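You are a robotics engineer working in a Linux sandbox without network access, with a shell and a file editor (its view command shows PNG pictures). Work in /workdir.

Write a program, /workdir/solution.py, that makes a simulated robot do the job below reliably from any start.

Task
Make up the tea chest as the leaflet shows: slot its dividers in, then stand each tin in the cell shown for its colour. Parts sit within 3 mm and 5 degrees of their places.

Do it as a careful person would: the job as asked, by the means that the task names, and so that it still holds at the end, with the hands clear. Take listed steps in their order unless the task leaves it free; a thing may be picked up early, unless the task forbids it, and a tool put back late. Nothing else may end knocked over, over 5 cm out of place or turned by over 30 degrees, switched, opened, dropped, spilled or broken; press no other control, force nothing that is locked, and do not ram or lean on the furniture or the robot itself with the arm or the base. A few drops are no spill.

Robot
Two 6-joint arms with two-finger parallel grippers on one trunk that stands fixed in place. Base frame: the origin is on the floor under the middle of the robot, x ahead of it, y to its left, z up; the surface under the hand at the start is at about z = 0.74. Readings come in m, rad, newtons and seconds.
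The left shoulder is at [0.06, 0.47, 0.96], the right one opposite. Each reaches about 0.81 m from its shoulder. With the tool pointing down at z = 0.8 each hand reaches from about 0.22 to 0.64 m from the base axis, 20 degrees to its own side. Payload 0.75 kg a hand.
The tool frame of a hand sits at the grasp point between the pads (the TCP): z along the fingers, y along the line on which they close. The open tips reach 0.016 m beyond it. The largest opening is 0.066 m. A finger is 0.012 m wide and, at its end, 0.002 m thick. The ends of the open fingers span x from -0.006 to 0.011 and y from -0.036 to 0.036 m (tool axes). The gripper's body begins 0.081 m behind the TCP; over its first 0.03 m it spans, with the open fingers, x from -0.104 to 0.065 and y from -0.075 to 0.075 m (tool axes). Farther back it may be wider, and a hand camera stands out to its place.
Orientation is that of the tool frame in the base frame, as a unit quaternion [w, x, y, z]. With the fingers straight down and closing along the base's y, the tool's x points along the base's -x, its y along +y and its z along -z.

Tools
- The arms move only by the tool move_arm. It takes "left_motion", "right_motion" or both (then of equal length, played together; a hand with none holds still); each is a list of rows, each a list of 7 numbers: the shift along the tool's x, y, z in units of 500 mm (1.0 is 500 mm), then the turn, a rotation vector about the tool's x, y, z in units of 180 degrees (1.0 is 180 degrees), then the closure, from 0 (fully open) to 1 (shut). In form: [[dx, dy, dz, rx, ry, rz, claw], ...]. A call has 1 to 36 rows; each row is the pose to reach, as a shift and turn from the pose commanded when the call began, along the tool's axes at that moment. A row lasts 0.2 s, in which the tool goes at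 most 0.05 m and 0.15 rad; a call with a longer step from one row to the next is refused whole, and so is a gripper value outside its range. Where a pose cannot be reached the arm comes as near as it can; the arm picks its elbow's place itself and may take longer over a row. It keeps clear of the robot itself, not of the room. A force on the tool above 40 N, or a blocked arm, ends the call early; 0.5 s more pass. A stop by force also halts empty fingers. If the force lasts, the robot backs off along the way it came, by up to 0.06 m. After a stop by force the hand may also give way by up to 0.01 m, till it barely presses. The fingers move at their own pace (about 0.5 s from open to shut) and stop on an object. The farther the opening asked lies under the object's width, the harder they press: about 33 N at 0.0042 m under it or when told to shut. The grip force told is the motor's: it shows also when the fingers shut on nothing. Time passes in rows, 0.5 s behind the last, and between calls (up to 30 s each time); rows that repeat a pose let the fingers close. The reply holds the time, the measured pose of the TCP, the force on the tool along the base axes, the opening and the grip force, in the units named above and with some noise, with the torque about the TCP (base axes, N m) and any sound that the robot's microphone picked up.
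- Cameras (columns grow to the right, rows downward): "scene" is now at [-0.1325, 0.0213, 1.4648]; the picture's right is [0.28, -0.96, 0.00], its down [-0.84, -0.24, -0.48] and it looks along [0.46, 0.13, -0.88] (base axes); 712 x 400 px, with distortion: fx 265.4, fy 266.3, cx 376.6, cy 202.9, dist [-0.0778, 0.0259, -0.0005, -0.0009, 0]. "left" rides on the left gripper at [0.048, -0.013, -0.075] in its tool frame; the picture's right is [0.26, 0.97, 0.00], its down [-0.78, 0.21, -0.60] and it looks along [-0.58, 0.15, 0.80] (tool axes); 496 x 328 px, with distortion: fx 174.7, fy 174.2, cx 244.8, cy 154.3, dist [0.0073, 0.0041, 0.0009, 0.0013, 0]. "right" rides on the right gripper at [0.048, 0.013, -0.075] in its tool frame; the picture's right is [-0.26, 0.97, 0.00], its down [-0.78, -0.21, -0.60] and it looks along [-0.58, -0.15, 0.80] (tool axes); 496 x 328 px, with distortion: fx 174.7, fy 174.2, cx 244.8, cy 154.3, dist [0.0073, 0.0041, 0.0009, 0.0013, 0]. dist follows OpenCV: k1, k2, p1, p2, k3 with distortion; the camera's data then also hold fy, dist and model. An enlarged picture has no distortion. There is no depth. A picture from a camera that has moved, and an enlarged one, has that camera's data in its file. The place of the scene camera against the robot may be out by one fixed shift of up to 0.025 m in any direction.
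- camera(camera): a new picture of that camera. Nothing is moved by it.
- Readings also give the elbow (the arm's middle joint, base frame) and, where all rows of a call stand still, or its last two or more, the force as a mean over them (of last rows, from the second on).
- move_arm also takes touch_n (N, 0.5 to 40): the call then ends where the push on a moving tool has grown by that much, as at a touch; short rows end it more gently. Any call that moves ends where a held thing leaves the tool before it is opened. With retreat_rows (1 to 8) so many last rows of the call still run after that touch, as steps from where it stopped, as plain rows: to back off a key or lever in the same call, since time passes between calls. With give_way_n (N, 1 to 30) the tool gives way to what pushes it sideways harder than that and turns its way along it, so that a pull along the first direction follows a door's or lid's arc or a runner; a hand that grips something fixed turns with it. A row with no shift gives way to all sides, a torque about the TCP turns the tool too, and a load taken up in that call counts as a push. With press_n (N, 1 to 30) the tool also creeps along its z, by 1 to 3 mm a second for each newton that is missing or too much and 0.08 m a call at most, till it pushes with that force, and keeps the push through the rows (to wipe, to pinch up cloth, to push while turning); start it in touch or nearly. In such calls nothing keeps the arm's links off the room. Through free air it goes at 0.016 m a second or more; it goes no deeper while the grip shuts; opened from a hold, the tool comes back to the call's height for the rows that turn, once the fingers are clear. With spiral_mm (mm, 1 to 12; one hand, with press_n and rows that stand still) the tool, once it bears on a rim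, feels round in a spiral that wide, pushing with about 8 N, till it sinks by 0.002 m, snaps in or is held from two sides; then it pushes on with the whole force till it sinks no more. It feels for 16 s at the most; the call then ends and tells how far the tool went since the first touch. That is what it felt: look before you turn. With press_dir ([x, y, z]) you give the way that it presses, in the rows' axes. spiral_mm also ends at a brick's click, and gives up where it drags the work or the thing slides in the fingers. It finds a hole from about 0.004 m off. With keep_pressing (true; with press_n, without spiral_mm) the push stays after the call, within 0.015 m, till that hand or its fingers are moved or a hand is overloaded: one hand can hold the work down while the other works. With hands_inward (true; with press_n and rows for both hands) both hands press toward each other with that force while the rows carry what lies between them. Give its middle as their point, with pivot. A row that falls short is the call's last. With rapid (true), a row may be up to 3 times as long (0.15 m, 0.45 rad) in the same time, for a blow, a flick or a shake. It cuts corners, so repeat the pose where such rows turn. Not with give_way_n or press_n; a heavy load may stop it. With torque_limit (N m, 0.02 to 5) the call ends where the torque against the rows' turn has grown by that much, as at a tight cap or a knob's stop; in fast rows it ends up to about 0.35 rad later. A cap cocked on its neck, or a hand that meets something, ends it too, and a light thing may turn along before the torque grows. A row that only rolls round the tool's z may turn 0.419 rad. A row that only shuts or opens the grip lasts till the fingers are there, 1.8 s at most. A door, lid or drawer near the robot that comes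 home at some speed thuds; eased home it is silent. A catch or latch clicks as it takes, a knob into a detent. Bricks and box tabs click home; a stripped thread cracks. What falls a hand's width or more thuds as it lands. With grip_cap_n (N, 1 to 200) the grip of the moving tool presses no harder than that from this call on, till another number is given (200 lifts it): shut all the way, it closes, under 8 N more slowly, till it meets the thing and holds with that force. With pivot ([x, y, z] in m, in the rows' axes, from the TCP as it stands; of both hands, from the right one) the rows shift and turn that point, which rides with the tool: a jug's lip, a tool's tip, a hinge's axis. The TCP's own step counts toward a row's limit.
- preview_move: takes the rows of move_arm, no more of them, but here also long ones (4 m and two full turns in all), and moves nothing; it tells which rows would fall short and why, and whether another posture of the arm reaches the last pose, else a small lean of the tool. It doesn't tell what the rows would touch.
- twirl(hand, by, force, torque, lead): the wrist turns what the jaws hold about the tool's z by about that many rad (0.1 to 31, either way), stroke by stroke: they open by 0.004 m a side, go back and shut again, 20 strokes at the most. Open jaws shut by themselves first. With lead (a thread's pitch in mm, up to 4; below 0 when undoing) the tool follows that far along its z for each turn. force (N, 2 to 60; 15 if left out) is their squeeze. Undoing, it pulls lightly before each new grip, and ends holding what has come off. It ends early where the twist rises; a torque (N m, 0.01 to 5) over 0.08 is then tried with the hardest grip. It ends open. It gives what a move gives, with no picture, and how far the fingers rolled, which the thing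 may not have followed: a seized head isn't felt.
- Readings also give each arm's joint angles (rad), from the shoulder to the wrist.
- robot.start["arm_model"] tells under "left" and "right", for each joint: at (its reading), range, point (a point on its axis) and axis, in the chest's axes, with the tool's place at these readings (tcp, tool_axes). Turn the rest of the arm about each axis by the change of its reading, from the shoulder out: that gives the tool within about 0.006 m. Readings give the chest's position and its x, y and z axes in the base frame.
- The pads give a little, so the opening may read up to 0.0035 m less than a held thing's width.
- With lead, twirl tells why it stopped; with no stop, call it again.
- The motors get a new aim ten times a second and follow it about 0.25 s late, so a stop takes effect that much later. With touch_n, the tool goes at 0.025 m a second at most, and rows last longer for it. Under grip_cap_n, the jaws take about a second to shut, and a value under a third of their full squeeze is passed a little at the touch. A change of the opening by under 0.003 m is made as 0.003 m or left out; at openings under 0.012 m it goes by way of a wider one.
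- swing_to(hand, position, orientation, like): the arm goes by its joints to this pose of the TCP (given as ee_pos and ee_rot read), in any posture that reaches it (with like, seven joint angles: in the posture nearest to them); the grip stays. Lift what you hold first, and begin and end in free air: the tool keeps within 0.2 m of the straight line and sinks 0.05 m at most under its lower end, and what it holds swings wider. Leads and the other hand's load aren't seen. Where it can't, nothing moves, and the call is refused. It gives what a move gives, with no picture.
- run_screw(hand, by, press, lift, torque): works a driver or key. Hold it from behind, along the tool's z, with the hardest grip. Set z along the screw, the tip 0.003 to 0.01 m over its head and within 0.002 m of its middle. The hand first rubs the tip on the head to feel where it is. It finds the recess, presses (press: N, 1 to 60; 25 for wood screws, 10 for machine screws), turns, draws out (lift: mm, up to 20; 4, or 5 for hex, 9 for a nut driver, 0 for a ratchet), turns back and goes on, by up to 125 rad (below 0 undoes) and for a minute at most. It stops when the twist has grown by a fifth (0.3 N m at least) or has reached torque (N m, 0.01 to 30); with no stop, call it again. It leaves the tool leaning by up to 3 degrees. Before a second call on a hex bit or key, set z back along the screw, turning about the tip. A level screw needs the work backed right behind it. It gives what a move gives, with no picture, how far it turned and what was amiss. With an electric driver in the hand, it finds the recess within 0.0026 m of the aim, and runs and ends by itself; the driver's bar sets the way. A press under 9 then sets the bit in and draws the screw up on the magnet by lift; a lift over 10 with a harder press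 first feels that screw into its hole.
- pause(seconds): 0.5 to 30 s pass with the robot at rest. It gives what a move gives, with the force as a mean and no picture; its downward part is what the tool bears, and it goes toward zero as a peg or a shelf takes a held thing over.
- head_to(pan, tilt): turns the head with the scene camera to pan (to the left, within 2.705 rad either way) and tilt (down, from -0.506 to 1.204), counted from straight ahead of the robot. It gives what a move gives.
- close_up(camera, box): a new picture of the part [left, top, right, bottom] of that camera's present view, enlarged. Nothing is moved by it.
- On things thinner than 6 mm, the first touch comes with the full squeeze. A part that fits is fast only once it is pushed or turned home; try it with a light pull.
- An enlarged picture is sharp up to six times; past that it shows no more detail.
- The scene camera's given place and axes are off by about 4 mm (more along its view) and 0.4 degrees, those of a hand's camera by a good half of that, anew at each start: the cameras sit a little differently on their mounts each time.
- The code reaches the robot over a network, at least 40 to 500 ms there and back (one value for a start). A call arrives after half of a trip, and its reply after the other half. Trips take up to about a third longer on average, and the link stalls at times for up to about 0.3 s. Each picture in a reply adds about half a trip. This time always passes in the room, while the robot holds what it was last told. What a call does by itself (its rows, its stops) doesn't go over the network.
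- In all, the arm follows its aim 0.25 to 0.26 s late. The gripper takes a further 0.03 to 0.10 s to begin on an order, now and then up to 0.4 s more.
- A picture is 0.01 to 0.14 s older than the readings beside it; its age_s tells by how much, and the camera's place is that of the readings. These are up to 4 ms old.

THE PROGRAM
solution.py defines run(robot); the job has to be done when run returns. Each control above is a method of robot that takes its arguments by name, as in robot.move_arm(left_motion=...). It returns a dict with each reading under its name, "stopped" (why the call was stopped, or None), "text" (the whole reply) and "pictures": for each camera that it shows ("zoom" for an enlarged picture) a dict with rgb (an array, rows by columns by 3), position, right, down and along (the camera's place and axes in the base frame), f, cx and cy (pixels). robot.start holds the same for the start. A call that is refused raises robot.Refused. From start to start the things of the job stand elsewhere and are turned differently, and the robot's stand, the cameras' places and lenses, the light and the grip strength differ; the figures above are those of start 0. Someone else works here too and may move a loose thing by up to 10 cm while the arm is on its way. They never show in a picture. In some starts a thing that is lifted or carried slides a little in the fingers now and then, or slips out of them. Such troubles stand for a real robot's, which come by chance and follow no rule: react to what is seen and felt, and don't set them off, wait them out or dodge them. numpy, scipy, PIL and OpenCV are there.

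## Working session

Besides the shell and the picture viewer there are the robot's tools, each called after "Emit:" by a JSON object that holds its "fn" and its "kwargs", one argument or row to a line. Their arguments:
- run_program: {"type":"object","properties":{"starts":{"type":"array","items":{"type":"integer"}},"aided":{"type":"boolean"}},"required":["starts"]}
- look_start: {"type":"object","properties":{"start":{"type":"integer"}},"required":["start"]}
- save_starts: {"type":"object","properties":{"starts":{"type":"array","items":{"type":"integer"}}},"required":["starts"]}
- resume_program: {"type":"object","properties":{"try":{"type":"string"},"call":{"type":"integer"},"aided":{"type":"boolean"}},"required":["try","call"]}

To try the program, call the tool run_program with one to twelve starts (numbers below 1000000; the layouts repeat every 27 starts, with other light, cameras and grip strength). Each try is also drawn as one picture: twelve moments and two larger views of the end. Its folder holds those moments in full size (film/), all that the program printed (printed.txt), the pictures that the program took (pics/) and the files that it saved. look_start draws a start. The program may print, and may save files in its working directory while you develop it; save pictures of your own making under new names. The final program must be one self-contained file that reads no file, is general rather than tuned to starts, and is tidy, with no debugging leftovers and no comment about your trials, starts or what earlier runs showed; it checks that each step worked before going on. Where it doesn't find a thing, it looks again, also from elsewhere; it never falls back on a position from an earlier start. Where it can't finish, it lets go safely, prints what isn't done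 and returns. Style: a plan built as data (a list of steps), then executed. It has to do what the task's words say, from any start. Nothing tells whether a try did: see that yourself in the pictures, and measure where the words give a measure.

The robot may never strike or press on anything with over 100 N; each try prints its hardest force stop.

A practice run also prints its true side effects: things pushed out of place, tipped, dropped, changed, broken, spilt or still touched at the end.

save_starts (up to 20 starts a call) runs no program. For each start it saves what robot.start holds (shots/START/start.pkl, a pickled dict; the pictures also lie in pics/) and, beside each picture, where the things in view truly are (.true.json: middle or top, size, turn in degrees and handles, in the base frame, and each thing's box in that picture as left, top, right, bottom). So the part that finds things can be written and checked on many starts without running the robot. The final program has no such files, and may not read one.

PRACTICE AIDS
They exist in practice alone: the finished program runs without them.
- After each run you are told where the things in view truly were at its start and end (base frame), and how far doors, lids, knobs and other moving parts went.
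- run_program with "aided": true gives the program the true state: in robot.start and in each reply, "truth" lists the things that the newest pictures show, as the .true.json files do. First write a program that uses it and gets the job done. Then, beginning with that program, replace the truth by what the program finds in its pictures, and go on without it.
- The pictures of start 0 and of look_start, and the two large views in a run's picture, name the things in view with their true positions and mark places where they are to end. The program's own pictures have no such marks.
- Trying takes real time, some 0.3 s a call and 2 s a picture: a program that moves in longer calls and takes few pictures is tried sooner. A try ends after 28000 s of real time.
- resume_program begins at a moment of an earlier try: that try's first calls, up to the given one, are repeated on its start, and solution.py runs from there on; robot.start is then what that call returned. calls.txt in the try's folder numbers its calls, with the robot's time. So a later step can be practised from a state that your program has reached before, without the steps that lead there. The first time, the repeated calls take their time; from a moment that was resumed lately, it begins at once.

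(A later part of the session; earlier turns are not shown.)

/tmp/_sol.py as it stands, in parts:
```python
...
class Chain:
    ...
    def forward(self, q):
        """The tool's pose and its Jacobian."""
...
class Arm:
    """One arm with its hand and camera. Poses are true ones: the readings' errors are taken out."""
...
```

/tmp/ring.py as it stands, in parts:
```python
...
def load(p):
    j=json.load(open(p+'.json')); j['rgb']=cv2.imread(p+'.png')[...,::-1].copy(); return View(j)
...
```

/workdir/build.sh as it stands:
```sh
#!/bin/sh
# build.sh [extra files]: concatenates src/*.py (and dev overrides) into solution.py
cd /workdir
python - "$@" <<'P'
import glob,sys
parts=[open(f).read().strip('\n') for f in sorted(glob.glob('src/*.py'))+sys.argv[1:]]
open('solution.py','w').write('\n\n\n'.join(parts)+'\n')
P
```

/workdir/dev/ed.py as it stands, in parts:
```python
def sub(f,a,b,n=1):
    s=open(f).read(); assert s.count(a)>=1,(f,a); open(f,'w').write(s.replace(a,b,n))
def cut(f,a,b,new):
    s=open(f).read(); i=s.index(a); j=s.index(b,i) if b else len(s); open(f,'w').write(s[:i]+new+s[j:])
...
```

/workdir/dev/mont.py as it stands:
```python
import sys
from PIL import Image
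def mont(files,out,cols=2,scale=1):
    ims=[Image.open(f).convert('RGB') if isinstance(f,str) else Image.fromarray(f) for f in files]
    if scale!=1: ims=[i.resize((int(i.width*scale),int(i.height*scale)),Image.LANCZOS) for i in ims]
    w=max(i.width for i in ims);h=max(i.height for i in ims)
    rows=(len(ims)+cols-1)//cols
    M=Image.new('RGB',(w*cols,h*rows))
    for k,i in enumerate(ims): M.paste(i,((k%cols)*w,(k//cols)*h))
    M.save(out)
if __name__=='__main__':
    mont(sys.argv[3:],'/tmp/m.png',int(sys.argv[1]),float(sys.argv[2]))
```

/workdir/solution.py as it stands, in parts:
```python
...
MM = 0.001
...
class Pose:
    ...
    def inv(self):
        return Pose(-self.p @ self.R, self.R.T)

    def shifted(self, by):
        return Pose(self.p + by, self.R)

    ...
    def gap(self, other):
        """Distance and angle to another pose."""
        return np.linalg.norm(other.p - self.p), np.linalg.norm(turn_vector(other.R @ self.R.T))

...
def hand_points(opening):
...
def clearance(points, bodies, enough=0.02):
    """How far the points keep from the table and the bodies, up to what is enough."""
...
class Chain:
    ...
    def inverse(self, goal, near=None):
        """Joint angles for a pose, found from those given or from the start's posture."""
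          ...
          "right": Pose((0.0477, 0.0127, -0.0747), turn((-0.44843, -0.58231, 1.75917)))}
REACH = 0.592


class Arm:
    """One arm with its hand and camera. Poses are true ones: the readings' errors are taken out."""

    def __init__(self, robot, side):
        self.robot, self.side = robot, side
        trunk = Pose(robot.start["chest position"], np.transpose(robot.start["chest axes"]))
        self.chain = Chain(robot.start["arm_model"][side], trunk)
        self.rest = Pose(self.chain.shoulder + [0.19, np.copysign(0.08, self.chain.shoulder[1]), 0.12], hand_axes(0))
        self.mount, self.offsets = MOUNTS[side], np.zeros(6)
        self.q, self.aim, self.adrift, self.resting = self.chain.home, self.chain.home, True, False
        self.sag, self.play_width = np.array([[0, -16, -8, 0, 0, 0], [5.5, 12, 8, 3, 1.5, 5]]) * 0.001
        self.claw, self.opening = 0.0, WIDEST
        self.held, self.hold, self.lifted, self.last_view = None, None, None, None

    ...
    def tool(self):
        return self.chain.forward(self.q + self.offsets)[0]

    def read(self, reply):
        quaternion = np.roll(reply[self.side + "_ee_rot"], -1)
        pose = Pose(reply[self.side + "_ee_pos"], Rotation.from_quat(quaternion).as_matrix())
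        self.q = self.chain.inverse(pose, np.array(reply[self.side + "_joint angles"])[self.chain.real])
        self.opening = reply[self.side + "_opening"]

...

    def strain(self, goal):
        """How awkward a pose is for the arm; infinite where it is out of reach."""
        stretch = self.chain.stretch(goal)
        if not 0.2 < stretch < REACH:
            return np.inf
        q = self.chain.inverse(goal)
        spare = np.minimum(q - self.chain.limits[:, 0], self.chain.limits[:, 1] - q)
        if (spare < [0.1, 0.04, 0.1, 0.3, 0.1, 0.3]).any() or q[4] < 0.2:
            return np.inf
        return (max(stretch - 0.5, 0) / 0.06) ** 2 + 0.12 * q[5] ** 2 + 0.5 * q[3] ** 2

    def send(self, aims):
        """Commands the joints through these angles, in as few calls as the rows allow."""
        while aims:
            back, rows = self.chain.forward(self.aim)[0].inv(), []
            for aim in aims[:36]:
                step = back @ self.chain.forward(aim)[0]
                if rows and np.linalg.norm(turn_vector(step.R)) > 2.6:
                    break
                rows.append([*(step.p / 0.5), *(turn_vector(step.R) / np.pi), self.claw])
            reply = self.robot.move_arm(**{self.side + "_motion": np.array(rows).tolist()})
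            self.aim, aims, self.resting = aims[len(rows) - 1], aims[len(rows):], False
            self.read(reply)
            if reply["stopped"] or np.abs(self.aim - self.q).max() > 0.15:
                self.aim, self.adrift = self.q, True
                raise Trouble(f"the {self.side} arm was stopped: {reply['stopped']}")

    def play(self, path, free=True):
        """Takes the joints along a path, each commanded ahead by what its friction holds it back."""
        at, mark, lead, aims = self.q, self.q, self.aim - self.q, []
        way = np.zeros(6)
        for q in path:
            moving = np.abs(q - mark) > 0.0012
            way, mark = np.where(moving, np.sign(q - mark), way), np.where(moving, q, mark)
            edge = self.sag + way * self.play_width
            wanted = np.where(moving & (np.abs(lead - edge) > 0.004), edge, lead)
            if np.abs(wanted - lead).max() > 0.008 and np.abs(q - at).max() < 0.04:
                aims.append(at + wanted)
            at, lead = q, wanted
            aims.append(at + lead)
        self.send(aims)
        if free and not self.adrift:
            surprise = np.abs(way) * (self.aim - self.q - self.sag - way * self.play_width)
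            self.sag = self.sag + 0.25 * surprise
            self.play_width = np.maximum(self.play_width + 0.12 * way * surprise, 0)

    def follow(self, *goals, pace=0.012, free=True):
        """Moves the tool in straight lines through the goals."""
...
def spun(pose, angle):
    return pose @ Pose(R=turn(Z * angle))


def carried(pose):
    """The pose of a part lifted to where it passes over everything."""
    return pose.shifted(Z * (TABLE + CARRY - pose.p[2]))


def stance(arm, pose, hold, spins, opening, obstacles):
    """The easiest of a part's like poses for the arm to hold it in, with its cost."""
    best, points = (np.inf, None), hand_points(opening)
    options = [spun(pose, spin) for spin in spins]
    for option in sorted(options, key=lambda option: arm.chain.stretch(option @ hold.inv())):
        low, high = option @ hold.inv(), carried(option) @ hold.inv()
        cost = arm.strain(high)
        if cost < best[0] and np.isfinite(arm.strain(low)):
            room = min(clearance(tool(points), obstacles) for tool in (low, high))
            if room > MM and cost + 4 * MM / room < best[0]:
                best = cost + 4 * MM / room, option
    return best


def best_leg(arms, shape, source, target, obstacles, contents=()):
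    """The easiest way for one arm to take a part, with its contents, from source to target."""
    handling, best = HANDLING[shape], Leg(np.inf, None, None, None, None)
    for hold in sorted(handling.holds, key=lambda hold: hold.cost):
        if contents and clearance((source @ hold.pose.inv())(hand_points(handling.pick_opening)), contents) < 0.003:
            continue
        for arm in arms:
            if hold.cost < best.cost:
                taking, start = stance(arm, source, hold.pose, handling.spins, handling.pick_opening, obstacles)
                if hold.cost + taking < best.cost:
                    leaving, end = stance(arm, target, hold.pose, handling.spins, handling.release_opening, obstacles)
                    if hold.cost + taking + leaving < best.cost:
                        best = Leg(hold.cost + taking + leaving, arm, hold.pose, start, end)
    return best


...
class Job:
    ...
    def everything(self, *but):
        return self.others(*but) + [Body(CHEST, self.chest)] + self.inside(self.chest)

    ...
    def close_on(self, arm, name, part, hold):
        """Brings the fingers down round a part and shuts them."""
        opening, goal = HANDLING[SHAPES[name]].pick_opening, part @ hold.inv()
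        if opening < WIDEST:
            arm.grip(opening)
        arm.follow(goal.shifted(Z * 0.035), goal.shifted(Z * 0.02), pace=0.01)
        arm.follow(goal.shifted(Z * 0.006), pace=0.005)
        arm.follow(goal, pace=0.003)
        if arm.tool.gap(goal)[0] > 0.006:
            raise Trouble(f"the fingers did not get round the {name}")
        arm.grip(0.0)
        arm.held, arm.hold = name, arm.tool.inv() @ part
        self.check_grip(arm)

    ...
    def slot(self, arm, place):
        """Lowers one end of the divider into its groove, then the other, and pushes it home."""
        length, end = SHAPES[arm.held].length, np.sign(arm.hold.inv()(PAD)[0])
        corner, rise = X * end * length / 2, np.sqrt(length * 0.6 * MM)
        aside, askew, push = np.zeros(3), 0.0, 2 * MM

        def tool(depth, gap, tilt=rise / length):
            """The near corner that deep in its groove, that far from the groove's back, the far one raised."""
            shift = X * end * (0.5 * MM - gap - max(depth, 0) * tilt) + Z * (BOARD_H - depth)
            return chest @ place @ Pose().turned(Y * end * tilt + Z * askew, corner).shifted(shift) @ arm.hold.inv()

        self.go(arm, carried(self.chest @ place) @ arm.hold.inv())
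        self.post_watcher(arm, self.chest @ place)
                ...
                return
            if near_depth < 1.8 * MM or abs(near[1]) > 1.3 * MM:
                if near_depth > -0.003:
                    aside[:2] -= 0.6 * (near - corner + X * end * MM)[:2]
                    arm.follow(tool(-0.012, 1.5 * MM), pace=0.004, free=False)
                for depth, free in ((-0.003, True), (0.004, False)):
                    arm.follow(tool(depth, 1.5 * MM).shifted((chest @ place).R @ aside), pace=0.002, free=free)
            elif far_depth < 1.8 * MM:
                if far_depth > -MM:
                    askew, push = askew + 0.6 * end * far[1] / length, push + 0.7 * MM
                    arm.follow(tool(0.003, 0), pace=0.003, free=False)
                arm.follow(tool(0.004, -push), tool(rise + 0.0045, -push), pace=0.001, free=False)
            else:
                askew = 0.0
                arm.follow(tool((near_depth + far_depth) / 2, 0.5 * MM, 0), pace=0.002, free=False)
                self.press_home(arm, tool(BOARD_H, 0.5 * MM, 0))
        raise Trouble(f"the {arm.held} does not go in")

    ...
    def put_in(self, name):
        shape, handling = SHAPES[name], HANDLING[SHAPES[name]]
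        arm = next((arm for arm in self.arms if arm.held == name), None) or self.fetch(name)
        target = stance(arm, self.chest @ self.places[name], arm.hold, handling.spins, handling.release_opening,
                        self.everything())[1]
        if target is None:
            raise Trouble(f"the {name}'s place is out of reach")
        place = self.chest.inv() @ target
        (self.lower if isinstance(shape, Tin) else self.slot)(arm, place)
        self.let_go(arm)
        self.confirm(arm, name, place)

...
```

```bash
cd /workdir && cat src/c_vision.py; cat dev/trace.py dev/dbg.py dev/ed.py dev/sum.sh
```

```text
# ---------------------------------------------------------------- pictures and model fitting

class View:
    """A picture with its camera; mend is a correction of the camera's given pose."""

    def __init__(self, picture, mend=None):
        self.rgb = np.asarray(picture["rgb"])
        self.smooth = cv2.GaussianBlur(self.rgb.astype(np.float32), (0, 0), 0.8)
        axes = np.c_[picture["right"], picture["down"], picture["along"]]
        self.given = Pose(picture["position"], Rotation.from_matrix(axes).as_matrix())
        self.pose = self.given if mend is None else mend @ self.given
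        self.f = np.array([picture["f"], picture.get("fy", picture["f"])], float)
        self.c = np.array([picture["cx"], picture["cy"]], float)
        self.dist = np.array(picture.get("dist", np.zeros(5)), float)
        self.size = np.array(self.rgb.shape[1::-1])
        self.clear = np.ones(self.rgb.shape[:2], np.uint8)

    def project(self, points):
        local = self.pose.inv()(points)
        depth = np.maximum(local[..., 2], 0.004)
        x, y = local[..., 0] / depth, local[..., 1] / depth
        k1, k2, p1, p2, _ = self.dist
        r2 = np.minimum(x * x + y * y, 4.0)
        gain = 1 + k1 * r2 + k2 * r2 * r2
        bent = [x * gain + 2 * p1 * x * y + p2 * (r2 + 2 * x * x), y * gain + p1 * (r2 + 2 * y * y) + 2 * p2 * x * y]
        return np.stack(bent, -1) * self.f + self.c

    def sample(self, pixels, image=None):
        pixels = np.asarray(pixels, np.float32)
        flat = pixels.reshape(-1, 2)
        grid = np.resize(flat, (len(flat) // 4096 + 1, 4096, 2))
        values = cv2.remap(self.smooth if image is None else image, grid, None, cv2.INTER_LINEAR,
                           borderMode=cv2.BORDER_REPLICATE)
        return values.reshape(-1, *values.shape[2:])[:len(flat)].reshape(*pixels.shape[:-1], *values.shape[2:])

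    def shows(self, pixels):
        inside = ((pixels > 2) & (pixels < self.size - 3)).all(-1)
        index = np.clip(np.round(pixels), 0, self.size - 1).astype(int)
        return inside & (self.clear[index[..., 1], index[..., 0]] > 0)

    def box(self, points):
        """The part of the picture to enlarge for these points."""
        pixels = self.project(points)
        half = self.size / 2 * np.clip((np.ptp(pixels, axis=0) / self.size).max(), 1 / 6, 1)
        middle = np.clip((pixels.min(0) + pixels.max(0)) / 2, half, self.size - half)
        return [int(edge) for edge in np.r_[middle - half, middle + half]]

    def blank(self, points, margin=0):
        """Leave the outline of these points out of the picture."""
        hull = cv2.convexHull(np.clip(self.project(points), -8000, 8000).astype(np.int32))
        cv2.fillConvexPoly(self.clear, hull, 0)
        if margin:
            cv2.polylines(self.clear, [hull], True, 0, int(2 * margin))

    def blank_fingers(self, tool, opening, margin):
        for side in (-1, 1):
            sections = tool(finger_sections(opening, side))
            for a, b in zip(sections, sections[1:]):
                self.blank(np.vstack([a, b]), self.f[0] * margin)

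    def blank_hand(self, tool, opening):
        self.blank_fingers(tool, opening, 0.008)
        for part in HAND_BOXES:
            self.blank(tool(box_points(part, 1)), self.f[0] * 0.008)


def slides(*moves):
    """Freedoms of a fit: each a likely shift, as rows of (shift, turn about the base's origin)."""
    return np.array([np.r_[move, 0, 0, 0] for move in moves])


def swivels(about, *turns):
    return np.array([np.r_[np.cross(about, vector), vector] for vector in turns])


def anywhere(about, shift, angle):
    return np.vstack([slides(*np.eye(3) * shift), swivels(about, *np.eye(3) * angle)])


def along_table(about, shift, angle):
    return np.vstack([slides(X * shift, Y * shift), swivels(about, Z * angle)])


def visible_edges(view, movers, others, spacing):
    """Points of the movers' edges and lines that stand clear in the view, with the colour step expected at each."""
    eye, parts = view.pose.p, []
    for shape, pose in movers:
        outline = shape.edges(pose.inv()(eye))
        parts.append(outline._replace(points=pose(outline.points), directions=outline.directions @ pose.R.T))
    points, directions, serial, ink, bulge = (np.concatenate(column) for column in zip(*parts))
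    pixels = view.project(points)
    tangent = view.project(points + MM * directions) - pixels
    stride = np.ceil(spacing / np.maximum(np.linalg.norm(tangent, axis=1), 0.2)).astype(int)
    keep = view.shows(pixels) & (serial % stride == 0) & ((points - eye) @ view.pose.R[:, 2] > 0.02)
    points, directions, pixels, tangent, ink, bulge = (v[keep] for v in (points, directions, pixels, tangent, ink, bulge))
    printed = ink.any(1)
    if not len(points):
        return points, pixels, pixels, ink, printed
    rays, reach = unit(points - eye), np.linalg.norm(points - eye, axis=1)
    across = unit(np.cross(rays, directions))
    normal = unit(np.c_[-tangent[:, 1], tangent[:, 0]])
    gain = ((view.project(points + 0.1 * MM * across) - pixels) * normal).sum(1) / (0.1 * MM)
    probes = points + np.array([-2.6, -0.4, 0.4, 2.6])[:, None, None] * across / gain[:, None]
    depth, face, colour = (v.reshape(4, len(points), *v.shape[1:])
                           for v in cast(eye, unit(probes - eye).reshape(-1, 3), list(movers) + list(others)))
    keep = np.where(printed, face[1] == face[2], (face[1] != face[2]) & (face[0] == face[1]) & (face[2] == face[3]))
    keep &= np.abs(np.minimum(depth[1], depth[2]) - reach) < 1.5 * MM + 4 / np.abs(gain) + bulge
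    expected = np.where(printed[:, None], ink, colour[2]) - colour[1]
    return points[keep], pixels[keep], normal[keep], expected[keep], printed[keep]


def edge_profiles(view, pixels, normal, expected, printed, steps):
    """How much the picture looks like the expected edge or line at each step along the normals, from 0 to 1."""
    tangent = np.c_[normal[:, 1], -normal[:, 0]]
    line = pixels[:, None] + steps[:, None] * normal[:, None]
    colour = sum(view.sample(line + k * tangent[:, None]) for k in (-1.2, 0, 1.2)) / 3
    slope = np.gradient(colour, steps, axis=1)
    size = np.linalg.norm(slope, axis=2)
    trust = np.minimum(np.linalg.norm(expected, axis=1) * 1.5, 0.6)[:, None]
    signed = np.einsum("nsc,nc->ns", slope, unit(expected))
    tint = np.abs(slope @ unit(np.array([1.0, 0.0, -1.0])))
    raw = np.maximum(trust * signed + (1 - trust) * size, 0) + 0.5 * tint
    shown, apart = np.einsum("nsc,nc->ns", colour, unit(expected)), int(round(2 / (steps[1] - steps[0])))
    ridge = shown - np.maximum(np.roll(shown, apart, 1), np.roll(shown, -apart, 1))
    ridge[:, :apart] = ridge[:, -apart:] = 0
    raw = np.where(printed[:, None], 0.7 * np.maximum(ridge, 0), raw)
    peak = np.zeros_like(raw, bool)
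    peak[:, 1:-1] = (raw[:, 1:-1] > raw[:, :-2]) & (raw[:, 1:-1] >= raw[:, 2:])
    before, after = np.roll(raw, 1, 1), np.roll(raw, -1, 1)
    place = steps + (steps[1] - steps[0]) * np.clip(
        0.5 * (before - after) / np.minimum(before + after - 2 * raw, -1e-6), -0.5, 0.5)
    contrast = raw / (colour.mean(2) + 40)
    strength = contrast ** 2 / (contrast ** 2 + 0.055 ** 2)
    return np.where(peak & view.shows(line), strength, 0), place


Fit = namedtuple("Fit", "move score count spread")


class Fitter:
    """Finds the rigid move, within given freedoms, that lays bodies' edges onto pictures."""

    def __init__(self, views, movers, freedoms, others=(), riders=()):
        self.views, self.movers, self.others, self.riders = views, movers, list(others), list(riders)
        self.about = movers[0].pose.p
        self.freedoms = np.array(freedoms, float)
        self.freedoms[:, :3] += np.cross(self.freedoms[:, 3:], self.about)

    def move(self, amounts):
        twist = amounts @ self.freedoms
        R = turn(twist[3:])
        return Pose(self.about + twist[:3] - R @ self.about, R)

    def measure(self, amounts, steps, spacing, views):
        """Edge profiles round the moved bodies, and how the freedoms shift the edges along them."""
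        move = self.move(amounts)
        movers, riders = ([Body(shape, move @ pose) for shape, pose in group] for group in (self.movers, self.riders))
        parts = [(np.zeros((0, len(amounts))), np.zeros((0, len(steps))), np.zeros((0, len(steps))))]
        for view in views:
            points, pixels, normal, *expected = visible_edges(view, movers, riders + self.others, spacing)
            if len(points):
                drift = self.freedoms[:, None, :3] + np.cross(self.freedoms[:, None, 3:], points - move(self.about))
                slope = ((view.project(points + 1e-3 * drift) - pixels) * normal).sum(2).T * 1e3
                parts.append((slope, *edge_profiles(view, pixels, normal, *expected, steps)))
        return [np.vstack(column) for column in zip(*parts)]

    def search(self, seeds, keep):
        """The most promising rough alignments, from many random beginnings."""
        count = len(self.freedoms)
        start, steps = np.zeros(count), np.arange(-40.0, 41.0)
        slope, strength, _ = self.measure(start, steps, 5.0, self.views[:1])
        if len(slope) < 12:
            return [start]
        rows = np.arange(len(slope))
        amounts = np.random.default_rng(0).standard_normal((seeds, count))
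        amounts[0] = 0
        products = (slope[:, :, None] * slope[:, None]).reshape(len(slope), -1)
        for blur in (4.0, 2.2, 1.2):
            mass = gaussian_filter1d(strength ** 2, blur, axis=1, mode="constant") * blur * 2.5
            pull = gaussian_filter1d(strength ** 2 * steps, blur, axis=1, mode="constant") * blur * 2.5 / (mass + 1e-9)
            for _ in range(6):
                index = np.clip(np.round(amounts @ slope.T + 40), 0, 80).astype(int)
                weight = mass[rows, index] / (mass[rows, index] + 0.3)
                normal = (weight @ products).reshape(seeds, count, count) + np.eye(count) * 4 * blur ** 2
                amounts = np.linalg.solve(normal, ((weight * pull[rows, index]) @ slope)[..., None])[..., 0]
        shifts = amounts @ slope.T
        score = np.minimum(mass, 1)[rows, np.clip(np.round(shifts + 40), 0, 80).astype(int)].mean(1)
        chosen = []
        for k in np.argsort(0.002 * (amounts ** 2).sum(1) - score):
            if all(np.sqrt(((shifts[k] - shifts[j]) ** 2).mean()) > 1.5 for j in chosen):
                chosen.append(k)
            if len(chosen) == keep:
                break
        return amounts[chosen]

    def refine(self, amounts, widths, views):
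        count, steps = len(amounts), np.arange(-9.0, 9.1, 0.5)
        for stage in widths:
            slope, strength, place = self.measure(amounts, steps, 3.0, views)
            if len(slope) < 8:
                return amounts, Fit(self.move(amounts), 0.0, len(slope), None)
            rows, change = np.arange(len(slope)), np.zeros(count)
            for width in stage:
                for _ in range(3):
                    miss = place - (slope @ change)[:, None]
                    liking = strength / (1 + (miss / width) ** 2) ** 2
                    best = liking.argmax(1)
                    weight = liking[rows, best] * strength[rows, best]
                    normal = slope.T @ (slope * weight[:, None]) + np.eye(count)
                    change = np.linalg.solve(normal, slope.T @ (weight * place[rows, best]) - amounts)
            amounts = amounts + change
        score = (strength * np.exp(-0.5 * (miss / 0.9) ** 2)).max(1).mean()
        spread = self.freedoms.T @ np.linalg.inv(normal) @ self.freedoms
        return amounts, Fit(self.move(amounts), score, len(slope), spread)

    def run(self, seeds=150, keep=3):
        """Search in the first view, then refine in all of them."""
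        starts = self.search(seeds, keep) if seeds else [np.zeros(len(self.freedoms))]
        tries = [self.refine(start, [(3, 2), (1.5, 1.2)], self.views[:1]) for start in starts]
        most = max(fit.count for _, fit in tries) + 1
        amounts, _ = max(tries, key=lambda t: t[1].score * (t[1].count / most) ** 0.5 - 0.002 * t[0] @ t[0])
        return self.refine(amounts, [(3, 2), (1.5, 1.0)], self.views)[1]


import pickle as _pk, traceback as _tb, os as _os, time as _time
np.set_printoptions(precision=2, suppress=True, linewidth=200)
_LOG = []; _F = None; _N = [0]; _T = [0, 0]; _MOVES = []; _TR = [[]]
def _say(*a):
    print(f'[{_N[0]} {_T[0]:.0f}s]', *a, file=_F, flush=True)
class _Proxy:
    def __init__(s, r): s.r = r; s.start = r.start; s.Refused = r.Refused
    def __getattr__(s, n):
        def f(**k):
            _N[0] += 1
            r = getattr(s.r, n)(**k); _T[0] = r.get('time_s', _T[0])
            _LOG.append((n, k, {a: b for a, b in r.items() if a != 'pictures'}))
            if r.get('truth'): _TR[0] = r['truth']
            if r.get('stopped'): _say('STOPPED', n, r['stopped'])
            if 'sound' in r.get('text', '').lower() or 'heard' in r.get('text', '').lower(): _say('SOUND', [l for l in r['text'].split('\n') if 'sound' in l.lower() or 'heard' in l.lower()])
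            return r
        return f
def _overlay(v, movers, others):
    sc = 2
    im = (255 * (cv2.resize(v.rgb, None, fx=sc, fy=sc, interpolation=cv2.INTER_CUBIC) / 255) ** .8).astype(np.uint8)
    cs, _ = cv2.findContours(cv2.resize(v.clear, None, fx=sc, fy=sc, interpolation=cv2.INTER_NEAREST), cv2.RETR_LIST, cv2.CHAIN_APPROX_NONE)
    cv2.drawContours(im, cs, -1, (255, 0, 255), 1)
    for u in visible_edges(v, movers, others, 3.0)[1]:
        cv2.circle(im, (int(((u[0] + .5) * sc - .5) * 8), int(((u[1] + .5) * sc - .5) * 8)), 6, (0, 255, 0), -1, cv2.LINE_AA, 3)
    return im
_NAMES = {id(v): k for k, v in dict(TINS, chest=CHEST, stand=STAND, long=LONG, short=SHORT, plate=PLATE.shape, leaflet=LEAFLET).items()}
_run0 = Fitter.run
def _frun(s, *a, **k):
    f = _run0(s, *a, **k); p = s.movers[0].pose; sh = s.movers[0].shape
    nm = _NAMES[id(sh)]
    _T[1] += 1
    mv = [Body(b.shape, f.move @ b.pose) for b in s.movers]; ot = s.others + [Body(b.shape, f.move @ b.pose) for b in s.riders]
    for i, v in enumerate(s.views): cv2.imwrite(f'fit_{_T[1]:03d}_{i}.jpg', _overlay(v, mv, ot)[..., ::-1], [1, 88])
    _nm = lambda bs: [(_NAMES[id(b.shape)], b.pose.p, b.pose.R) for b in bs]
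    _pk.dump(dict(views=[dict(png=cv2.imencode('.png', v.rgb)[1], clear=cv2.imencode('.png', v.clear)[1], p=v.pose.p, R=v.pose.R, f=v.f, c=v.c, dist=v.dist) for v in s.views],
                  movers=_nm(s.movers), others=_nm(s.others), riders=_nm(s.riders), freedoms=s.freedoms, k=k), open(f'fit_{_T[1]:03d}.pkl', 'wb'))
    sd = np.sqrt(np.diag(f.spread)) * [1e3, 1e3, 1e3, 57.3, 57.3, 57.3] if f.spread is not None else None
    _say(f'  fit{_T[1]} {nm} v{len(s.views)} sc {f.score:.2f} n {f.count} d', (f.move(p.p) - p.p) @ p.R * 1e3, turn_vector(f.move.R) @ p.R / DEG, 'sd', sd)
    return f
Fitter.run = _frun
_play0 = Arm.play
def _play(s, path, free=True):
    q0, l0 = s.q.copy(), (s.sag.copy(), s.play_width.copy())
    _play0(s, path, free)
    _MOVES.append((s.side, q0, np.array(path), s.aim.copy(), s.q.copy(), free, s.held, l0))
    g = s.chain.forward(path[-1] + s.offsets)[0]; t = s.tool
    _say(f'    {s.side[0]} n{len(path)} {"free" if free else "cont"} err', (t.p - g.p) * 1e3, turn_vector(t.R @ g.R.T) / DEG, 'dq', np.round((s.q - path[-1]) * 1e3, 1), 'z %.1f op %.1f' % ((t.p[2] - TABLE) * 1e3, s.opening * 1e3))
Arm.play = _play
def _wrap(cls, n):
    f0 = getattr(cls, n)
    def f(s, *a, **k):
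        _say(n.upper(), *[x if isinstance(x, str) else getattr(x, 'side', '') if not isinstance(x, Leg) else f'{x.arm.side} cost {x.cost:.1f} lean {np.degrees(np.arccos(min(1,-x.hold.R[2,2]))):.0f} grip {x.hold.inv()(PAD)*1e3}' for x in a])
        try: r = f0(s, *a, **k)
        except Trouble as e:
            if not hasattr(e, 'said'): _say('TROUBLE', e); e.said = 1
            raise
        if n == 'take_bearings': _say('offsets', [a.offsets * 1e3 for a in s.arms], 'mounts', [(a.mount.p - MOUNTS[a.side].p) * 1e3 for a in s.arms], 'chest', s.chest.p * 1e3, s.chest.yaw / DEG, 'shift', s.scene_shift * 1e3)
        if n == 'observe':
            h = a[0].hold; _say('hold: pad in part', h.inv()(PAD) * 1e3, 'lat', round(h(h.inv()(PAD) * [1, 0, 1])[1] * 1e3, 2), 'roll,yaw', h.R[[2, 0], 1] / DEG, 'lean', round(np.arctan2(h.R[0, 2], -h.R[2, 2]) / DEG, 2))
            for t in _TR[0]:
                if a[0].held.split()[-2] in t['name'] and t['centre'][2] > .79: _say('   truth', t['centre'], t['yaw'], t['tilt'], 'mine', (a[0].tool @ h)(SHAPES[a[0].held].centre) * 1e3)
        if n == 'survey':
            for t in _TR[0]: _say('   truth', t['name'], t['centre'], t['yaw'], t['tilt'])
            _say('   mine chest', s.chest.p * 1e3, round(s.chest.yaw / DEG, 1), {k: (b.pose.p * 1e3).round().astype(int).tolist() for k, b in s.loose.items()})
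        if n == 'observe' and a[0].held in DIVIDERS:
            pl = r @ s.places[a[0].held]; P = a[0].tool @ a[0].hold
            if P.R[:, 0] @ pl.R[:, 0] < 0: pl = spun(pl, np.pi)
            c = X * np.sign(a[0].hold.inv()(PAD)[0]) * SHAPES[a[0].held].length / 2; e = (pl.inv() @ P)([c, -c])
            f = lambda v: 'gap %.1f lat %.1f depth %.1f' % ((abs(c[0]) + .0005 - abs(v[0])) * 1e3, v[1] * 1e3, (BOARD_H - v[2]) * 1e3)
            _say('ENDS near', f(e[0]), '| far', f(e[1]))
        if n == 'reconcile': _say('miss', round(r, 2))
        return r
    setattr(cls, n, f)
for _n in 'take_bearings read_leaflet reconcile survey take observe enter press_home slot lower set_down confirm let_go recover shift_chest put_in'.split():
    if hasattr(Job, _n): _wrap(Job, _n)
_real_run = run
def run(robot):
    global _F
    _F = open('trace.txt', 'w'); t0 = _time.time()
    try: _real_run(_Proxy(robot))
    except Exception:
        _say(_tb.format_exc()); print(_tb.format_exc()[-300:])
    finally:
        _say('END real', round(_time.time() - t0)); _pk.dump((_LOG, _MOVES), open('log2.pkl', 'wb'))
import sys,glob,pickle,json,os
import numpy as np, cv2
sys.path.insert(0,'/workdir/dev')
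from mont import mont
np.set_printoptions(precision=2,suppress=True,linewidth=200)
_src=''.join(open(f).read() for f in sorted(glob.glob('/workdir/src/*.py')))
open('/tmp/_sol.py','w').write(_src)
exec(compile(_src,'/tmp/_sol.py','exec'))
def qpose(r,h):
    q=r[h+'_ee_rot']; return Pose(r[h+'_ee_pos'],Rotation.from_quat([q[1],q[2],q[3],q[0]]).as_matrix())
def overlay(v,movers,others=(),sc=2,im=None,col=(0,255,0),gamma=1):
    if im is None:
        im=(255*(cv2.resize(v.rgb,None,fx=sc,fy=sc,interpolation=cv2.INTER_CUBIC)/255)**gamma).astype(np.uint8)
        cs,_=cv2.findContours(cv2.resize(v.clear,None,fx=sc,fy=sc,interpolation=cv2.INTER_NEAREST),cv2.RETR_LIST,cv2.CHAIN_APPROX_NONE)
        cv2.drawContours(im,cs,-1,(255,0,255),1)
    if len(movers):
        for u in visible_edges(v,movers,others,3.0)[1]:
            cv2.circle(im,(int(((u[0]+.5)*sc-.5)*8),int(((u[1]+.5)*sc-.5)*8)),6,col,-1,cv2.LINE_AA,3)
    return im

def truth_bodies(truth):
    out={}
    k=0
    for t in truth:
        n=t['name'];c=t['centre'];y=t['yaw']*DEG
        if 'chest' in n: out['chest']=Body(CHEST,on_table(*c[:2],y))
        elif 'stand' in n: out['stand']=Body(STAND,on_table(*c[:2],y))
        elif 'long' in n: out['long']=Body(LONG,on_table(*c[:2],y,c[2]-.76))
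        elif 'short' in n: out[f'short{k}']=Body(SHORT,on_table(*c[:2],y,c[2]-.76));k+=1
        elif 'tin' in n and n.split()[0] in TINS: out[n.split()[0]]=Body(TINS[n.split()[0]],on_table(*c[:2]))
    return out

BYNAME=dict(TINS, chest=CHEST, stand=STAND, long=LONG, short=SHORT, plate=PLATE.shape, leaflet=LEAFLET)
def load_fit(run,k):
    d=pickle.load(open(f'/workdir/runs/{run}/fit_{k:03d}.pkl','rb')); vs=[]
    for v in d['views']:
        w=View(dict(rgb=cv2.imdecode(v['png'],-1),position=v['p'],right=v['R'][:,0],down=v['R'][:,1],along=v['R'][:,2],f=v['f'][0],fy=v['f'][1],cx=v['c'][0],cy=v['c'][1],dist=v['dist'])); w.clear=cv2.imdecode(v['clear'],-1); vs.append(w)
    B=lambda L:[Body(BYNAME[n],Pose(p,R)) for n,p,R in L]
    f=Fitter(vs,B(d['movers']),d['freedoms'],B(d['others']),B(d['riders'])); f.freedoms=d['freedoms']; f.k=d['k']; return f
def load_pic(p):
    j=json.load(open(p+'.json')); j['rgb']=cv2.imread(p+'.png')[...,::-1].copy(); return View(j)
def sub(f,a,b,n=1):
    s=open(f).read(); assert s.count(a)>=1,(f,a); open(f,'w').write(s.replace(a,b,n))
def cut(f,a,b,new):
    s=open(f).read(); i=s.index(a); j=s.index(b,i) if b else len(s); open(f,'w').write(s[:i]+new+s[j:])
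A,B,C,D,E,P,G=['/workdir/src/'+n+'.py' for n in 'a_head b_shapes c_vision d_arm e_survey f_plan g_job'.split()]
#!/bin/sh
# dev/sum.sh RUNPREFIX : troubles of each try
for d in /workdir/runs/$1*; do echo "== $(basename $d) $(tail -1 $d/trace.txt)"; grep -E "TROUBLE|STOPPED|SOUND|Error|REFUSED" $d/trace.txt | cut -c1-170; done
```

```bash
cd /workdir && ls runs | tail -12; for r in runs/024_start3 runs/024_start7; do n=$(grep -n "TROUBLE" $r/trace.txt | head -1 | cut -d: -f1); echo == $r; sed -n "$((n-14)),$((n+1))p" $r/trace.txt | cut -c1-200; done
```

```text
019_start2
020_start0
020_start1
020_start3
020_start4
021_start3
022_start3
023_start1
024_start1
024_start11
024_start3
024_start7
== runs/024_start3
[344 672s]     r n3 free err [-0.74 -0.5  -4.05] [-0.36  0.28 -0.02] dq [ 0.2  6.9 -1.4  2.1  2.2  0.1] z 120.1 op 54.4
[344 672s] CONFIRM right red tin 
[346 673s]   fit159 chest v1 sc 0.82 n 318 d [ 0.46 -0.54 -0.03] [ 0.01 -0.11  0.05] sd [0.19 0.14 0.24 0.11 0.17 0.11]
[346 673s]   fit160 red v1 sc 0.73 n 113 d [ 1.61  0.09 -1.07] [ 0.2   1.17 -0.  ] sd [0.64 0.63 0.47 0.48 0.51 1.  ]
[346 673s] PUT_IN cream tin
[346 673s] TAKE cream tin left cost 5.4 lean 29 grip [ 0.  0. 52.]
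[347 680s]     r n25 free err [-1.    0.18  2.97] [-0.57 -0.9   0.25] dq [  2.  -14.5   0.1  -3.1  -3.9  -2.7] z 343.0 op 66.0
[348 686s]     l n24 free err [ 1.29  1.24 -4.34] [0.34 0.41 0.15] dq [-3.7  8.1 -3.7  4.9  4.  -1.5] z 121.6 op 65.5
[349 686s]   fit161 cream v1 sc 0.39 n 132 d [ 0.29 -0.22 -0.91] [-0.1  -0.01 -0.  ] sd [0.41 0.56 0.72 0.27 0.27 0.3 ]
[350 689s]     l n5 free err [0.21 0.25 0.17] [ 0.31  0.11 -0.03] dq [ -0.5   4.1 -10.6  -0.9  12.1   0.4] z 83.5 op 65.5
[351 690s]     l n3 free err [-0.07  0.35 -2.03] [ 0.16 -0.05 -0.1 ] dq [ 0.2  3.1  0.  -1.1 -0.8 -1.5] z 67.3 op 65.5
[352 692s]     l n2 free err [-1.04  1.08 -3.64] [ 0.39  0.03 -0.3 ] dq [ 0.7  3.5  3.4  0.4 -0.1 -5.3] z 59.6 op 65.5
[354 695s]     l n6 cont err [-1.69  2.27 -7.64] [ 0.62  0.71 -0.01] dq [-1.   8.4  5.2  9.   1.5 -3.7] z 68.5 op 44.4
[355 698s]     l n7 free err [-2.08  0.99 -4.98] [0.29 0.55 0.27] dq [ 1.3  0.3 13.7  4.1 -6.1  5.9] z 138.8 op 44.4
[355 698s] TROUBLE the cream tin's place is out of reach
[355 698s] RECOVER
== runs/024_start7
[378 650s]     l n3 free err [-0.11  0.34  0.06] [-0.1   0.04  0.  ] dq [-1.1 -1.5  2.6  2.3 -1.6 -2. ] z 131.5 op 54.0
[378 650s] CONFIRM left purple tin 
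[380 651s]   fit152 chest v1 sc 0.62 n 343 d [-0.26 -0.02  0.42] [ 0.07  0.25 -0.1 ] sd [0.12 0.2  0.25 0.17 0.17 0.08]
[380 651s]   fit153 purple v1 sc 0.67 n 90 d [-0.78 -0.35 -1.46] [-0.07  0.06  0.  ] sd [0.83 0.84 0.65 0.7  0.68 1.  ]
[380 651s] PUT_IN red tin
[380 651s] TAKE red tin right cost 4.5 lean 29 grip [ 0.  0. 52.]
[381 656s]     l n19 free err [-2.67 -0.31  1.04] [ 0.25 -0.57  0.1 ] dq [ -3.5 -15.5   7.1  -0.1  -2.5  -1.7] z 341.1 op 66.1
[383 666s]     r n42 free err [1.2  3.28 3.23] [ 0.32 -0.18 -0.18] dq [  4.   -1.1 -11.4   5.1   7.6   0.6] z 129.1 op 66.1
[384 666s]   fit154 red v1 sc 0.76 n 131 d [ 4.52 -0.72 -1.62] [0.01 0.05 0.  ] sd [0.42 0.27 0.41 0.24 0.26 0.3 ]
[385 668s]     r n6 free err [-1.28  0.53 -0.66] [0.13 0.35 0.27] dq [ -0.6   0.4   0.8  21.4  -6.5 -22.8] z 81.9 op 66.1
[386 669s]     r n3 free err [ 0.76 -0.79  0.18] [-0.01  0.25 -0.36] dq [ -4.   -0.8  -2.2  32.4   0.6 -29.4] z 68.8 op 66.1
[387 671s]     r n3 free err [ 0.17 -0.56 -1.9 ] [ 0.2   0.25 -0.18] dq [ -4.2   5.4   1.4 -25.4  -7.   27.8] z 60.7 op 66.1
[389 674s]     r n6 cont err [1.37 1.78 4.82] [ 0.31 -0.7   0.15] dq [  3.2 -11.4  -2.2  -9.5   5.9   6.3] z 85.1 op 44.5
[390 676s]     r n6 free err [ 1.36 -0.8   4.56] [ 0.22 -0.38 -0.05] dq [ -3.5 -12.5  -1.5   2.9   6.2  -7.5] z 153.2 op 44.5
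[390 676s] TROUBLE the red tin's place is out of reach
[390 676s] RECOVER
```

```bash
cd /workdir && cat > /tmp/reg.py <<'E'
import sys; sys.path.insert(0,'/workdir/dev')
from dbg import *
rows={j:[] for j in range(6)}
for r in sorted(glob.glob('/workdir/runs/02[0-4]_*')):
    if not os.path.exists(r+'/log2.pkl'): continue
    st=int(r.split('start')[1])%27
    S=pickle.load(open(f'/workdir/shots/{st}/start.pkl','rb'))
    class R: start=S
    arms={s:Arm(R,s) for s in('left','right')}
    log,moves=pickle.load(open(r+'/log2.pkl','rb'))
    for side,q0,path,aim,q,free,held,l0 in moves:
        if not free: continue
        ch=arms[side].chain; J=ch.forward(q)[1]
        P=np.vstack([q0,path]); 
        for j in range(6):
            d=P[-1,j]-P[:,j]; k=np.flatnonzero(np.abs(d)>0.02)
            if not len(k): continue
            k=k[-1]
            if (np.sign(np.diff(P[k:,j]))*np.sign(d[k])<0).any(): continue
            rows[j].append((np.sign(d[k]),J[2,j],(aim-q)[j]*1e3,1.*(held is not None and 'tin' in held),hash(r+side)%1000))
for j in range(6):
    a=np.array(rows[j]); w,g,y,h,_=a.T
    for name,M in (('c,w',[w*0+1,w]),('c,w,g,w|g|',[w*0+1,w,g,w*abs(g)]),('+held',[w*0+1,w,g,w*abs(g),h*g])):
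        M=np.array(M).T; x=np.linalg.lstsq(M,y,rcond=None)[0]; print(j,len(y),name,x,'res %.1f'%(y-M@x).std(),'g %.2f..%.2f'%(g.min(),g.max()))
E
python /tmp/reg.py
```

```text
0 388 c,w [-0.26  4.41] res 3.1 g 0.00..0.00
0 388 c,w,g,w|g| [-0.26  4.41  0.    0.  ] res 3.1 g 0.00..0.00
0 388 +held [-0.26  4.41  0.    0.    0.  ] res 3.1 g 0.00..0.00
1 771 c,w [-18.57  13.11] res 6.0 g -0.70..-0.20
1 771 c,w,g,w|g| [ 2.82  2.38 44.85 21.75] res 3.6 g -0.70..-0.20
1 771 +held [ 2.59  2.35 43.93 21.8   1.78] res 3.6 g -0.70..-0.20
2 706 c,w [-10.6    9.93] res 6.1 g -0.42..-0.12
2 706 c,w,g,w|g| [-5.57  6.76 16.52 10.26] res 6.1 g -0.42..-0.12
2 706 +held [-5.2   6.78 18.04 10.12 -1.12] res 6.1 g -0.42..-0.12
3 341 c,w [-0.09  3.91] res 4.6 g -0.10..0.13
3 341 c,w,g,w|g| [ -0.6    3.15  74.49 -10.76] res 4.3 g -0.10..0.13
3 341 +held [-0.59  3.14 73.24 -9.49  6.22] res 4.3 g -0.10..0.13
4 868 c,w [-0.79  3.1 ] res 5.1 g -0.12..0.06
4 868 c,w,g,w|g| [ 0.24  2.8  35.95  4.66] res 4.9 g -0.12..0.06
4 868 +held [ 0.25  2.81 28.53  5.24 20.04] res 4.9 g -0.12..0.06
5 477 c,w [0.72 6.35] res 5.0 g -0.00..0.00
5 477 c,w,g,w|g| [     0.72      6.47  -1346.26 -15725.64] res 5.0 g -0.00..0.00
5 477 +held [     0.72      6.47  -3816.27 -16540.44  11751.9 ] res 5.0 g -0.00..0.00
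```

```bash
cd /workdir && for r in runs/024_start*; do echo == $r; grep -E "SLOT|ENDS" $r/trace.txt | cut -c1-100 | sed 's/near gap//; s/far gap//; s/lat//g; s/depth//g; s/ENDS//' | awk '/SLOT/{print ""; next}{printf "%s;", substr($0,index($0,"]")+1)}' | tr -s ' '; echo; done
```

```text
== runs/024_start1

 -0.5 -4.4 -39.9 | 1.5 -2.4 -38.2; 1.5 0.8 -15.1 | -0.2 0.5 -26.0; 3.1 0.2 4.7 | -1.7 -0.9 -7.4; 1.2 -0.4 16.6 | 0.2 -0.5 3.5; 0.5 0.1 40.0 | 0.5 -0.3 39.3;

 -0.2 -2.9 -37.8 | 1.2 -1.3 -37.7; 1.5 -1.2 -13.7 | -0.2 -1.9 -22.2; 1.6 0.3 5.5 | -0.3 0.8 -1.8; 1.1 0.3 14.9 | 0.2 1.0 6.6; -0.2 0.5 40.2 | 1.2 0.6 40.3;
 -1.7 -2.1 -39.5 | 2.7 -1.6 -39.6; 1.7 -0.9 -12.6 | -0.4 -0.7 -20.8; 0.6 -0.4 4.4 | 0.7 -0.9 -3.3; 1.1 0.3 12.9 | 0.3 0.7 4.5; 1.1 -0.7 40.0 | -0.1 -0.8 40.2;
 -0.2 1.2 -38.7 | 1.2 1.4 -39.2; 0.9 -1.6 -14.4 | 0.5 -1.5 -23.0; 2.2 -0.4 5.3 | -0.9 -1.1 -2.0; 0.5 0.4 14.2 | 0.7 0.6 7.2; 0.8 0.2 40.8 | 0.2 -0.0 40.4;
== runs/024_start11

 0.8 0.7 -37.4 | 0.2 -0.3 -36.6; -3.0 1.5 -11.7 | 4.3 3.7 -22.1; 1.4 -0.3 5.4 | -0.1 -1.0 -5.9; 0.9 0.3 14.5 | 0.4 -0.5 2.3; 0.6 -0.1 40.7 | 0.4 0.5 39.5;
 -0.2 0.3 -37.1 | 1.2 0.1 -37.6; 2.1 0.5 -17.3 | -0.8 0.2 -25.5; 0.7 0.6 4.5 | 0.6 -0.3 -2.9; 0.8 0.8 12.3 | 0.5 0.3 4.5; 0.0 0.4 39.5 | 1.0 -0.1 38.9;
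 -0.3 -2.1 -36.8 | 1.3 -2.1 -37.4; 1.4 1.0 -12.3 | -0.2 1.5 -19.5; 3.5 0.3 3.0 | -2.2 0.8 -5.4; 3.9 1.1 4.5 | -2.4 2.1 -5.9; 3.5 0.0 12.9 | -1.7 0.8 -0.3; 1.0 0.0 11.5 | 0.3 0.2 2.4; 1.1 -0.9 10.5 | -0.0 -1.2 8.8; 1.1 -0.9 21.8 | -0.1 -0.8 21.1; 1.0 -0.9 21.6 | -0.0 -1.1 21.1; -0.2 -0.8 39.9 | 1.2 -1.1 39.3;
 0.7 0.7 -34.0 | 0.3 0.9 -34.2; -1.0 1.5 -9.4 | 2.3 1.4 -16.6; 3.2 -0.6 3.0 | -2.0 -1.1 -4.9; 1.0 -0.4 12.2 | 0.4 0.2 3.9; 1.2 -0.5 39.9 | -0.2 -1.2 39.1;
== runs/024_start3

 -3.5 -1.2 -38.3 | 4.5 -4.2 -39.3; 2.0 0.2 -15.0 | -0.7 -0.7 -26.3; 1.8 -0.4 4.4 | -0.5 -0.6 -6.5; 1.2 -0.2 15.1 | 0.3 1.9 -0.1; 1.6 -0.5 17.7 | 0.2 -1.9 -0.2; -4.8 0.8 -0.4 | 6.7 2.4 18.8; 8.9 -3.4 8.5 | -7.5 -3.2 -5.0; -0.4 1.0 1.0 | 1.6 0.8 -8.7; 4.1 -0.1 6.3 | -2.7 -1.0 -5.6; 0.8 -0.4 14.5 | 0.4 -0.3 5.0; -0.0 0.5 39.4 | 1.0 0.4 39.3;
 -1.7 -3.0 -39.8 | 2.7 -2.6 -40.7; -0.9 1.0 -13.3 | 2.2 1.0 -20.5; 2.6 0.6 2.5 | -1.2 1.4 -6.0; 0.9 -0.0 13.0 | 0.4 0.6 4.7; 0.8 0.2 40.1 | 0.2 0.9 40.0;
 0.0 -1.1 -38.6 | 1.0 -0.8 -39.5; 2.5 1.3 -13.7 | -1.2 1.2 -21.7; 0.8 -0.1 4.9 | 0.5 -0.4 -3.6; 1.0 -0.5 12.4 | 0.3 0.7 4.1; 1.2 -0.3 40.2 | -0.2 -0.5 40.0;
 1.2 -0.7 -39.5 | -0.2 0.3 -40.0; -0.4 1.5 -15.9 | 1.6 2.3 -22.5; 1.5 0.6 4.3 | -0.1 -0.1 -4.3; 1.5 -0.2 12.4 | -0.1 -0.5 2.8; 1.1 0.9 39.4 | -0.1 1.0 40.4;
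== runs/024_start7

 1.0 0.5 -40.2 | 0.3 0.6 -29.2; -2.0 0.1 -10.9 | 3.3 0.1 -21.5; 1.5 0.2 2.3 | -0.3 1.7 -6.4; 1.0 -0.1 14.9 | 0.4 -0.1 2.2; 1.2 -0.1 39.8 | -0.2 0.2 37.4; 1.2 0.2 39.8 | -0.2 0.3 39.8;
 0.0 -0.5 -37.1 | 1.0 -1.3 -37.0; 0.1 -0.8 -11.7 | 1.2 -0.7 -19.1; 2.0 0.6 3.6 | -0.6 1.0 -4.7; 1.0 -0.2 9.4 | 0.5 1.3 -0.5; 0.9 0.1 12.4 | 0.3 0.2 4.5; 0.7 -0.5 40.1 | 0.3 -0.8 39.9;
 -0.2 2.5 -38.7 | 1.4 2.4 -32.8; -0.7 2.8 -10.7 | 1.9 2.4 -17.4; 3.4 0.2 2.1 | -2.1 0.3 -5.8; 1.0 0.9 11.8 | 0.3 0.9 3.5; 0.5 0.1 39.0 | 0.5 0.0 38.7;
 1.1 1.8 -36.0 | -0.1 2.3 -36.6; 0.3 2.9 -12.1 | 0.9 2.6 -19.9; 0.5 0.9 4.1 | 0.8 1.6 -3.2; 0.7 0.9 11.9 | 0.6 1.0 3.5; 0.6 1.0 39.7 | 0.4 1.1 39.6;
```

```bash
cd /workdir && cat > /tmp/p.py <<'E'
import sys; sys.path.insert(0,'/workdir/dev')
from ed import *
sub(D,'''REACH = 0.592
''','''REACH = 0.592

# How far a joint's command has to lead it, in rad: a fixed part, and a part per metre of the tool's lever on it.
SAG = np.array([[0, 3, -5, 0, 0, 0], [0, 45, 17, 40, 35, 0]]) * 0.001
FRICTION = np.array([[5, 2.5, 6, 3, 2, 5.5], [0, 22, 10, 0, 0, 0]]) * 0.001
''')
sub(D,'''        self.sag, self.play_width = np.array([[0, -16, -8, 0, 0, 0], [5.5, 12, 8, 3, 1.5, 5]]) * 0.001
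''','''        self.sag, self.friction = SAG[0], FRICTION[0]
''')
sub(D,'''            edge = self.sag + way * self.play_width
''','''            lever = self.chain.forward(q)[1][2]
            edge = self.sag + SAG[1] * lever + way * np.maximum(self.friction + FRICTION[1] * np.abs(lever), 0)
''')
sub(D,'''            surprise = np.abs(way) * (self.aim - self.q - self.sag - way * self.play_width)
            self.sag = self.sag + 0.25 * surprise
            self.play_width = np.maximum(self.play_width + 0.12 * way * surprise, 0)
''','''            surprise = np.abs(way) * np.clip(self.aim - self.q - edge, -0.008, 0.008)
            self.sag, self.friction = self.sag + 0.15 * surprise, self.friction + 0.08 * way * surprise
''')
cut(D,'    def strain(self, goal):','    def send(','''    def strain(self, goal, margin=1.0):
        """How awkward a pose is for the arm; infinite where it is not in reach with that share of a margin."""
        stretch = self.chain.stretch(goal)
        if not 0.2 < stretch < REACH + 0.008 * (1 - margin):
            return np.inf
        q = self.chain.inverse(goal)
        spare = np.minimum(q - self.chain.limits[:, 0], self.chain.limits[:, 1] - q)
        if (spare < margin * np.array([0.1, 0.04, 0.1, 0.3, 0.1, 0.3])).any() or q[4] < 0.1 + 0.14 * margin:
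            return np.inf
        return (max(stretch - 0.5, 0) / 0.06) ** 2 + 0.12 * q[5] ** 2 + 0.5 * q[3] ** 2 + 20 * max(0.5 - q[4], 0) ** 2

''')
cut(P,'def stance(','def best_leg(','''def stance(arm, pose, hold, spins, opening, obstacles, margin=1.0):
    """The easiest of a part's like poses for the arm to hold it in, with its cost."""
    best, points = (np.inf, None), hand_points(opening)
    options = [spun(pose, spin) for spin in spins]
    for option in sorted(options, key=lambda option: arm.chain.stretch(option @ hold.inv())):
        low, high = option @ hold.inv(), carried(option) @ hold.inv()
        cost = arm.strain(high, margin)
        if cost < best[0] and np.isfinite(arm.strain(low, margin)):
            room = min(clearance(tool(points), obstacles) for tool in (low.shifted(Z * 0.004 * (1 - margin)), high))
            if room > MM and cost + 4 * MM / room < best[0]:
                best = cost + 4 * MM / room, option
    return best


''')
sub(G,'''                        self.everything())[1]
''','''                        self.everything(), margin=0.2)[1]
''')
sub(G,'''        if arm.tool.gap(goal)[0] > 0.006:
''','''        miss = arm.tool.p - goal.p
        if miss[2] > 0.006 or np.hypot(*miss[:2]) > 0.006:
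''')
sub(G,'''                if far_depth > -MM:
                    askew, push = askew + 0.6 * end * far[1] / length, push + 0.7 * MM
                    arm.follow(tool(0.003, 0), pace=0.003, free=False)
                arm.follow(tool(0.004, -push), tool(rise + 0.0045, -push), pace=0.001, free=False)
''','''                on_rim, fits = far_depth > -MM, abs(far[0]) < length / 2 + 0.8 * MM
                if on_rim and fits and not swept:
                    for share in (0.7, 1.6):
                        askew = share * end * np.copysign(max(abs(far[1]), MM), far[1]) / length
                        arm.follow(tool(rise + 0.0045, -push), pace=0.001, free=False)
                    askew, swept = askew / 4, True
                    continue
                if on_rim:
                    push, swept = push + 0.7 * MM, False
                    arm.follow(tool(0.0055, 0), pace=0.003, free=False)
                arm.follow(tool(0.005, -push), tool(rise + 0.0045, -push), pace=0.001, free=False)
''')
sub(G,"aside, askew, push = np.zeros(3), 0.0, 2 * MM","aside, askew, push, swept = np.zeros(3), 0.0, 2 * MM, False")
sub('/workdir/dev/trace.py',"(s.sag.copy(), s.play_width.copy())","(s.sag.copy(), s.friction.copy())")
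E
python /tmp/p.py && ./build.sh dev/trace.py && python -c "import ast;ast.parse(open('solution.py').read())"
```

```text
(no output)
```

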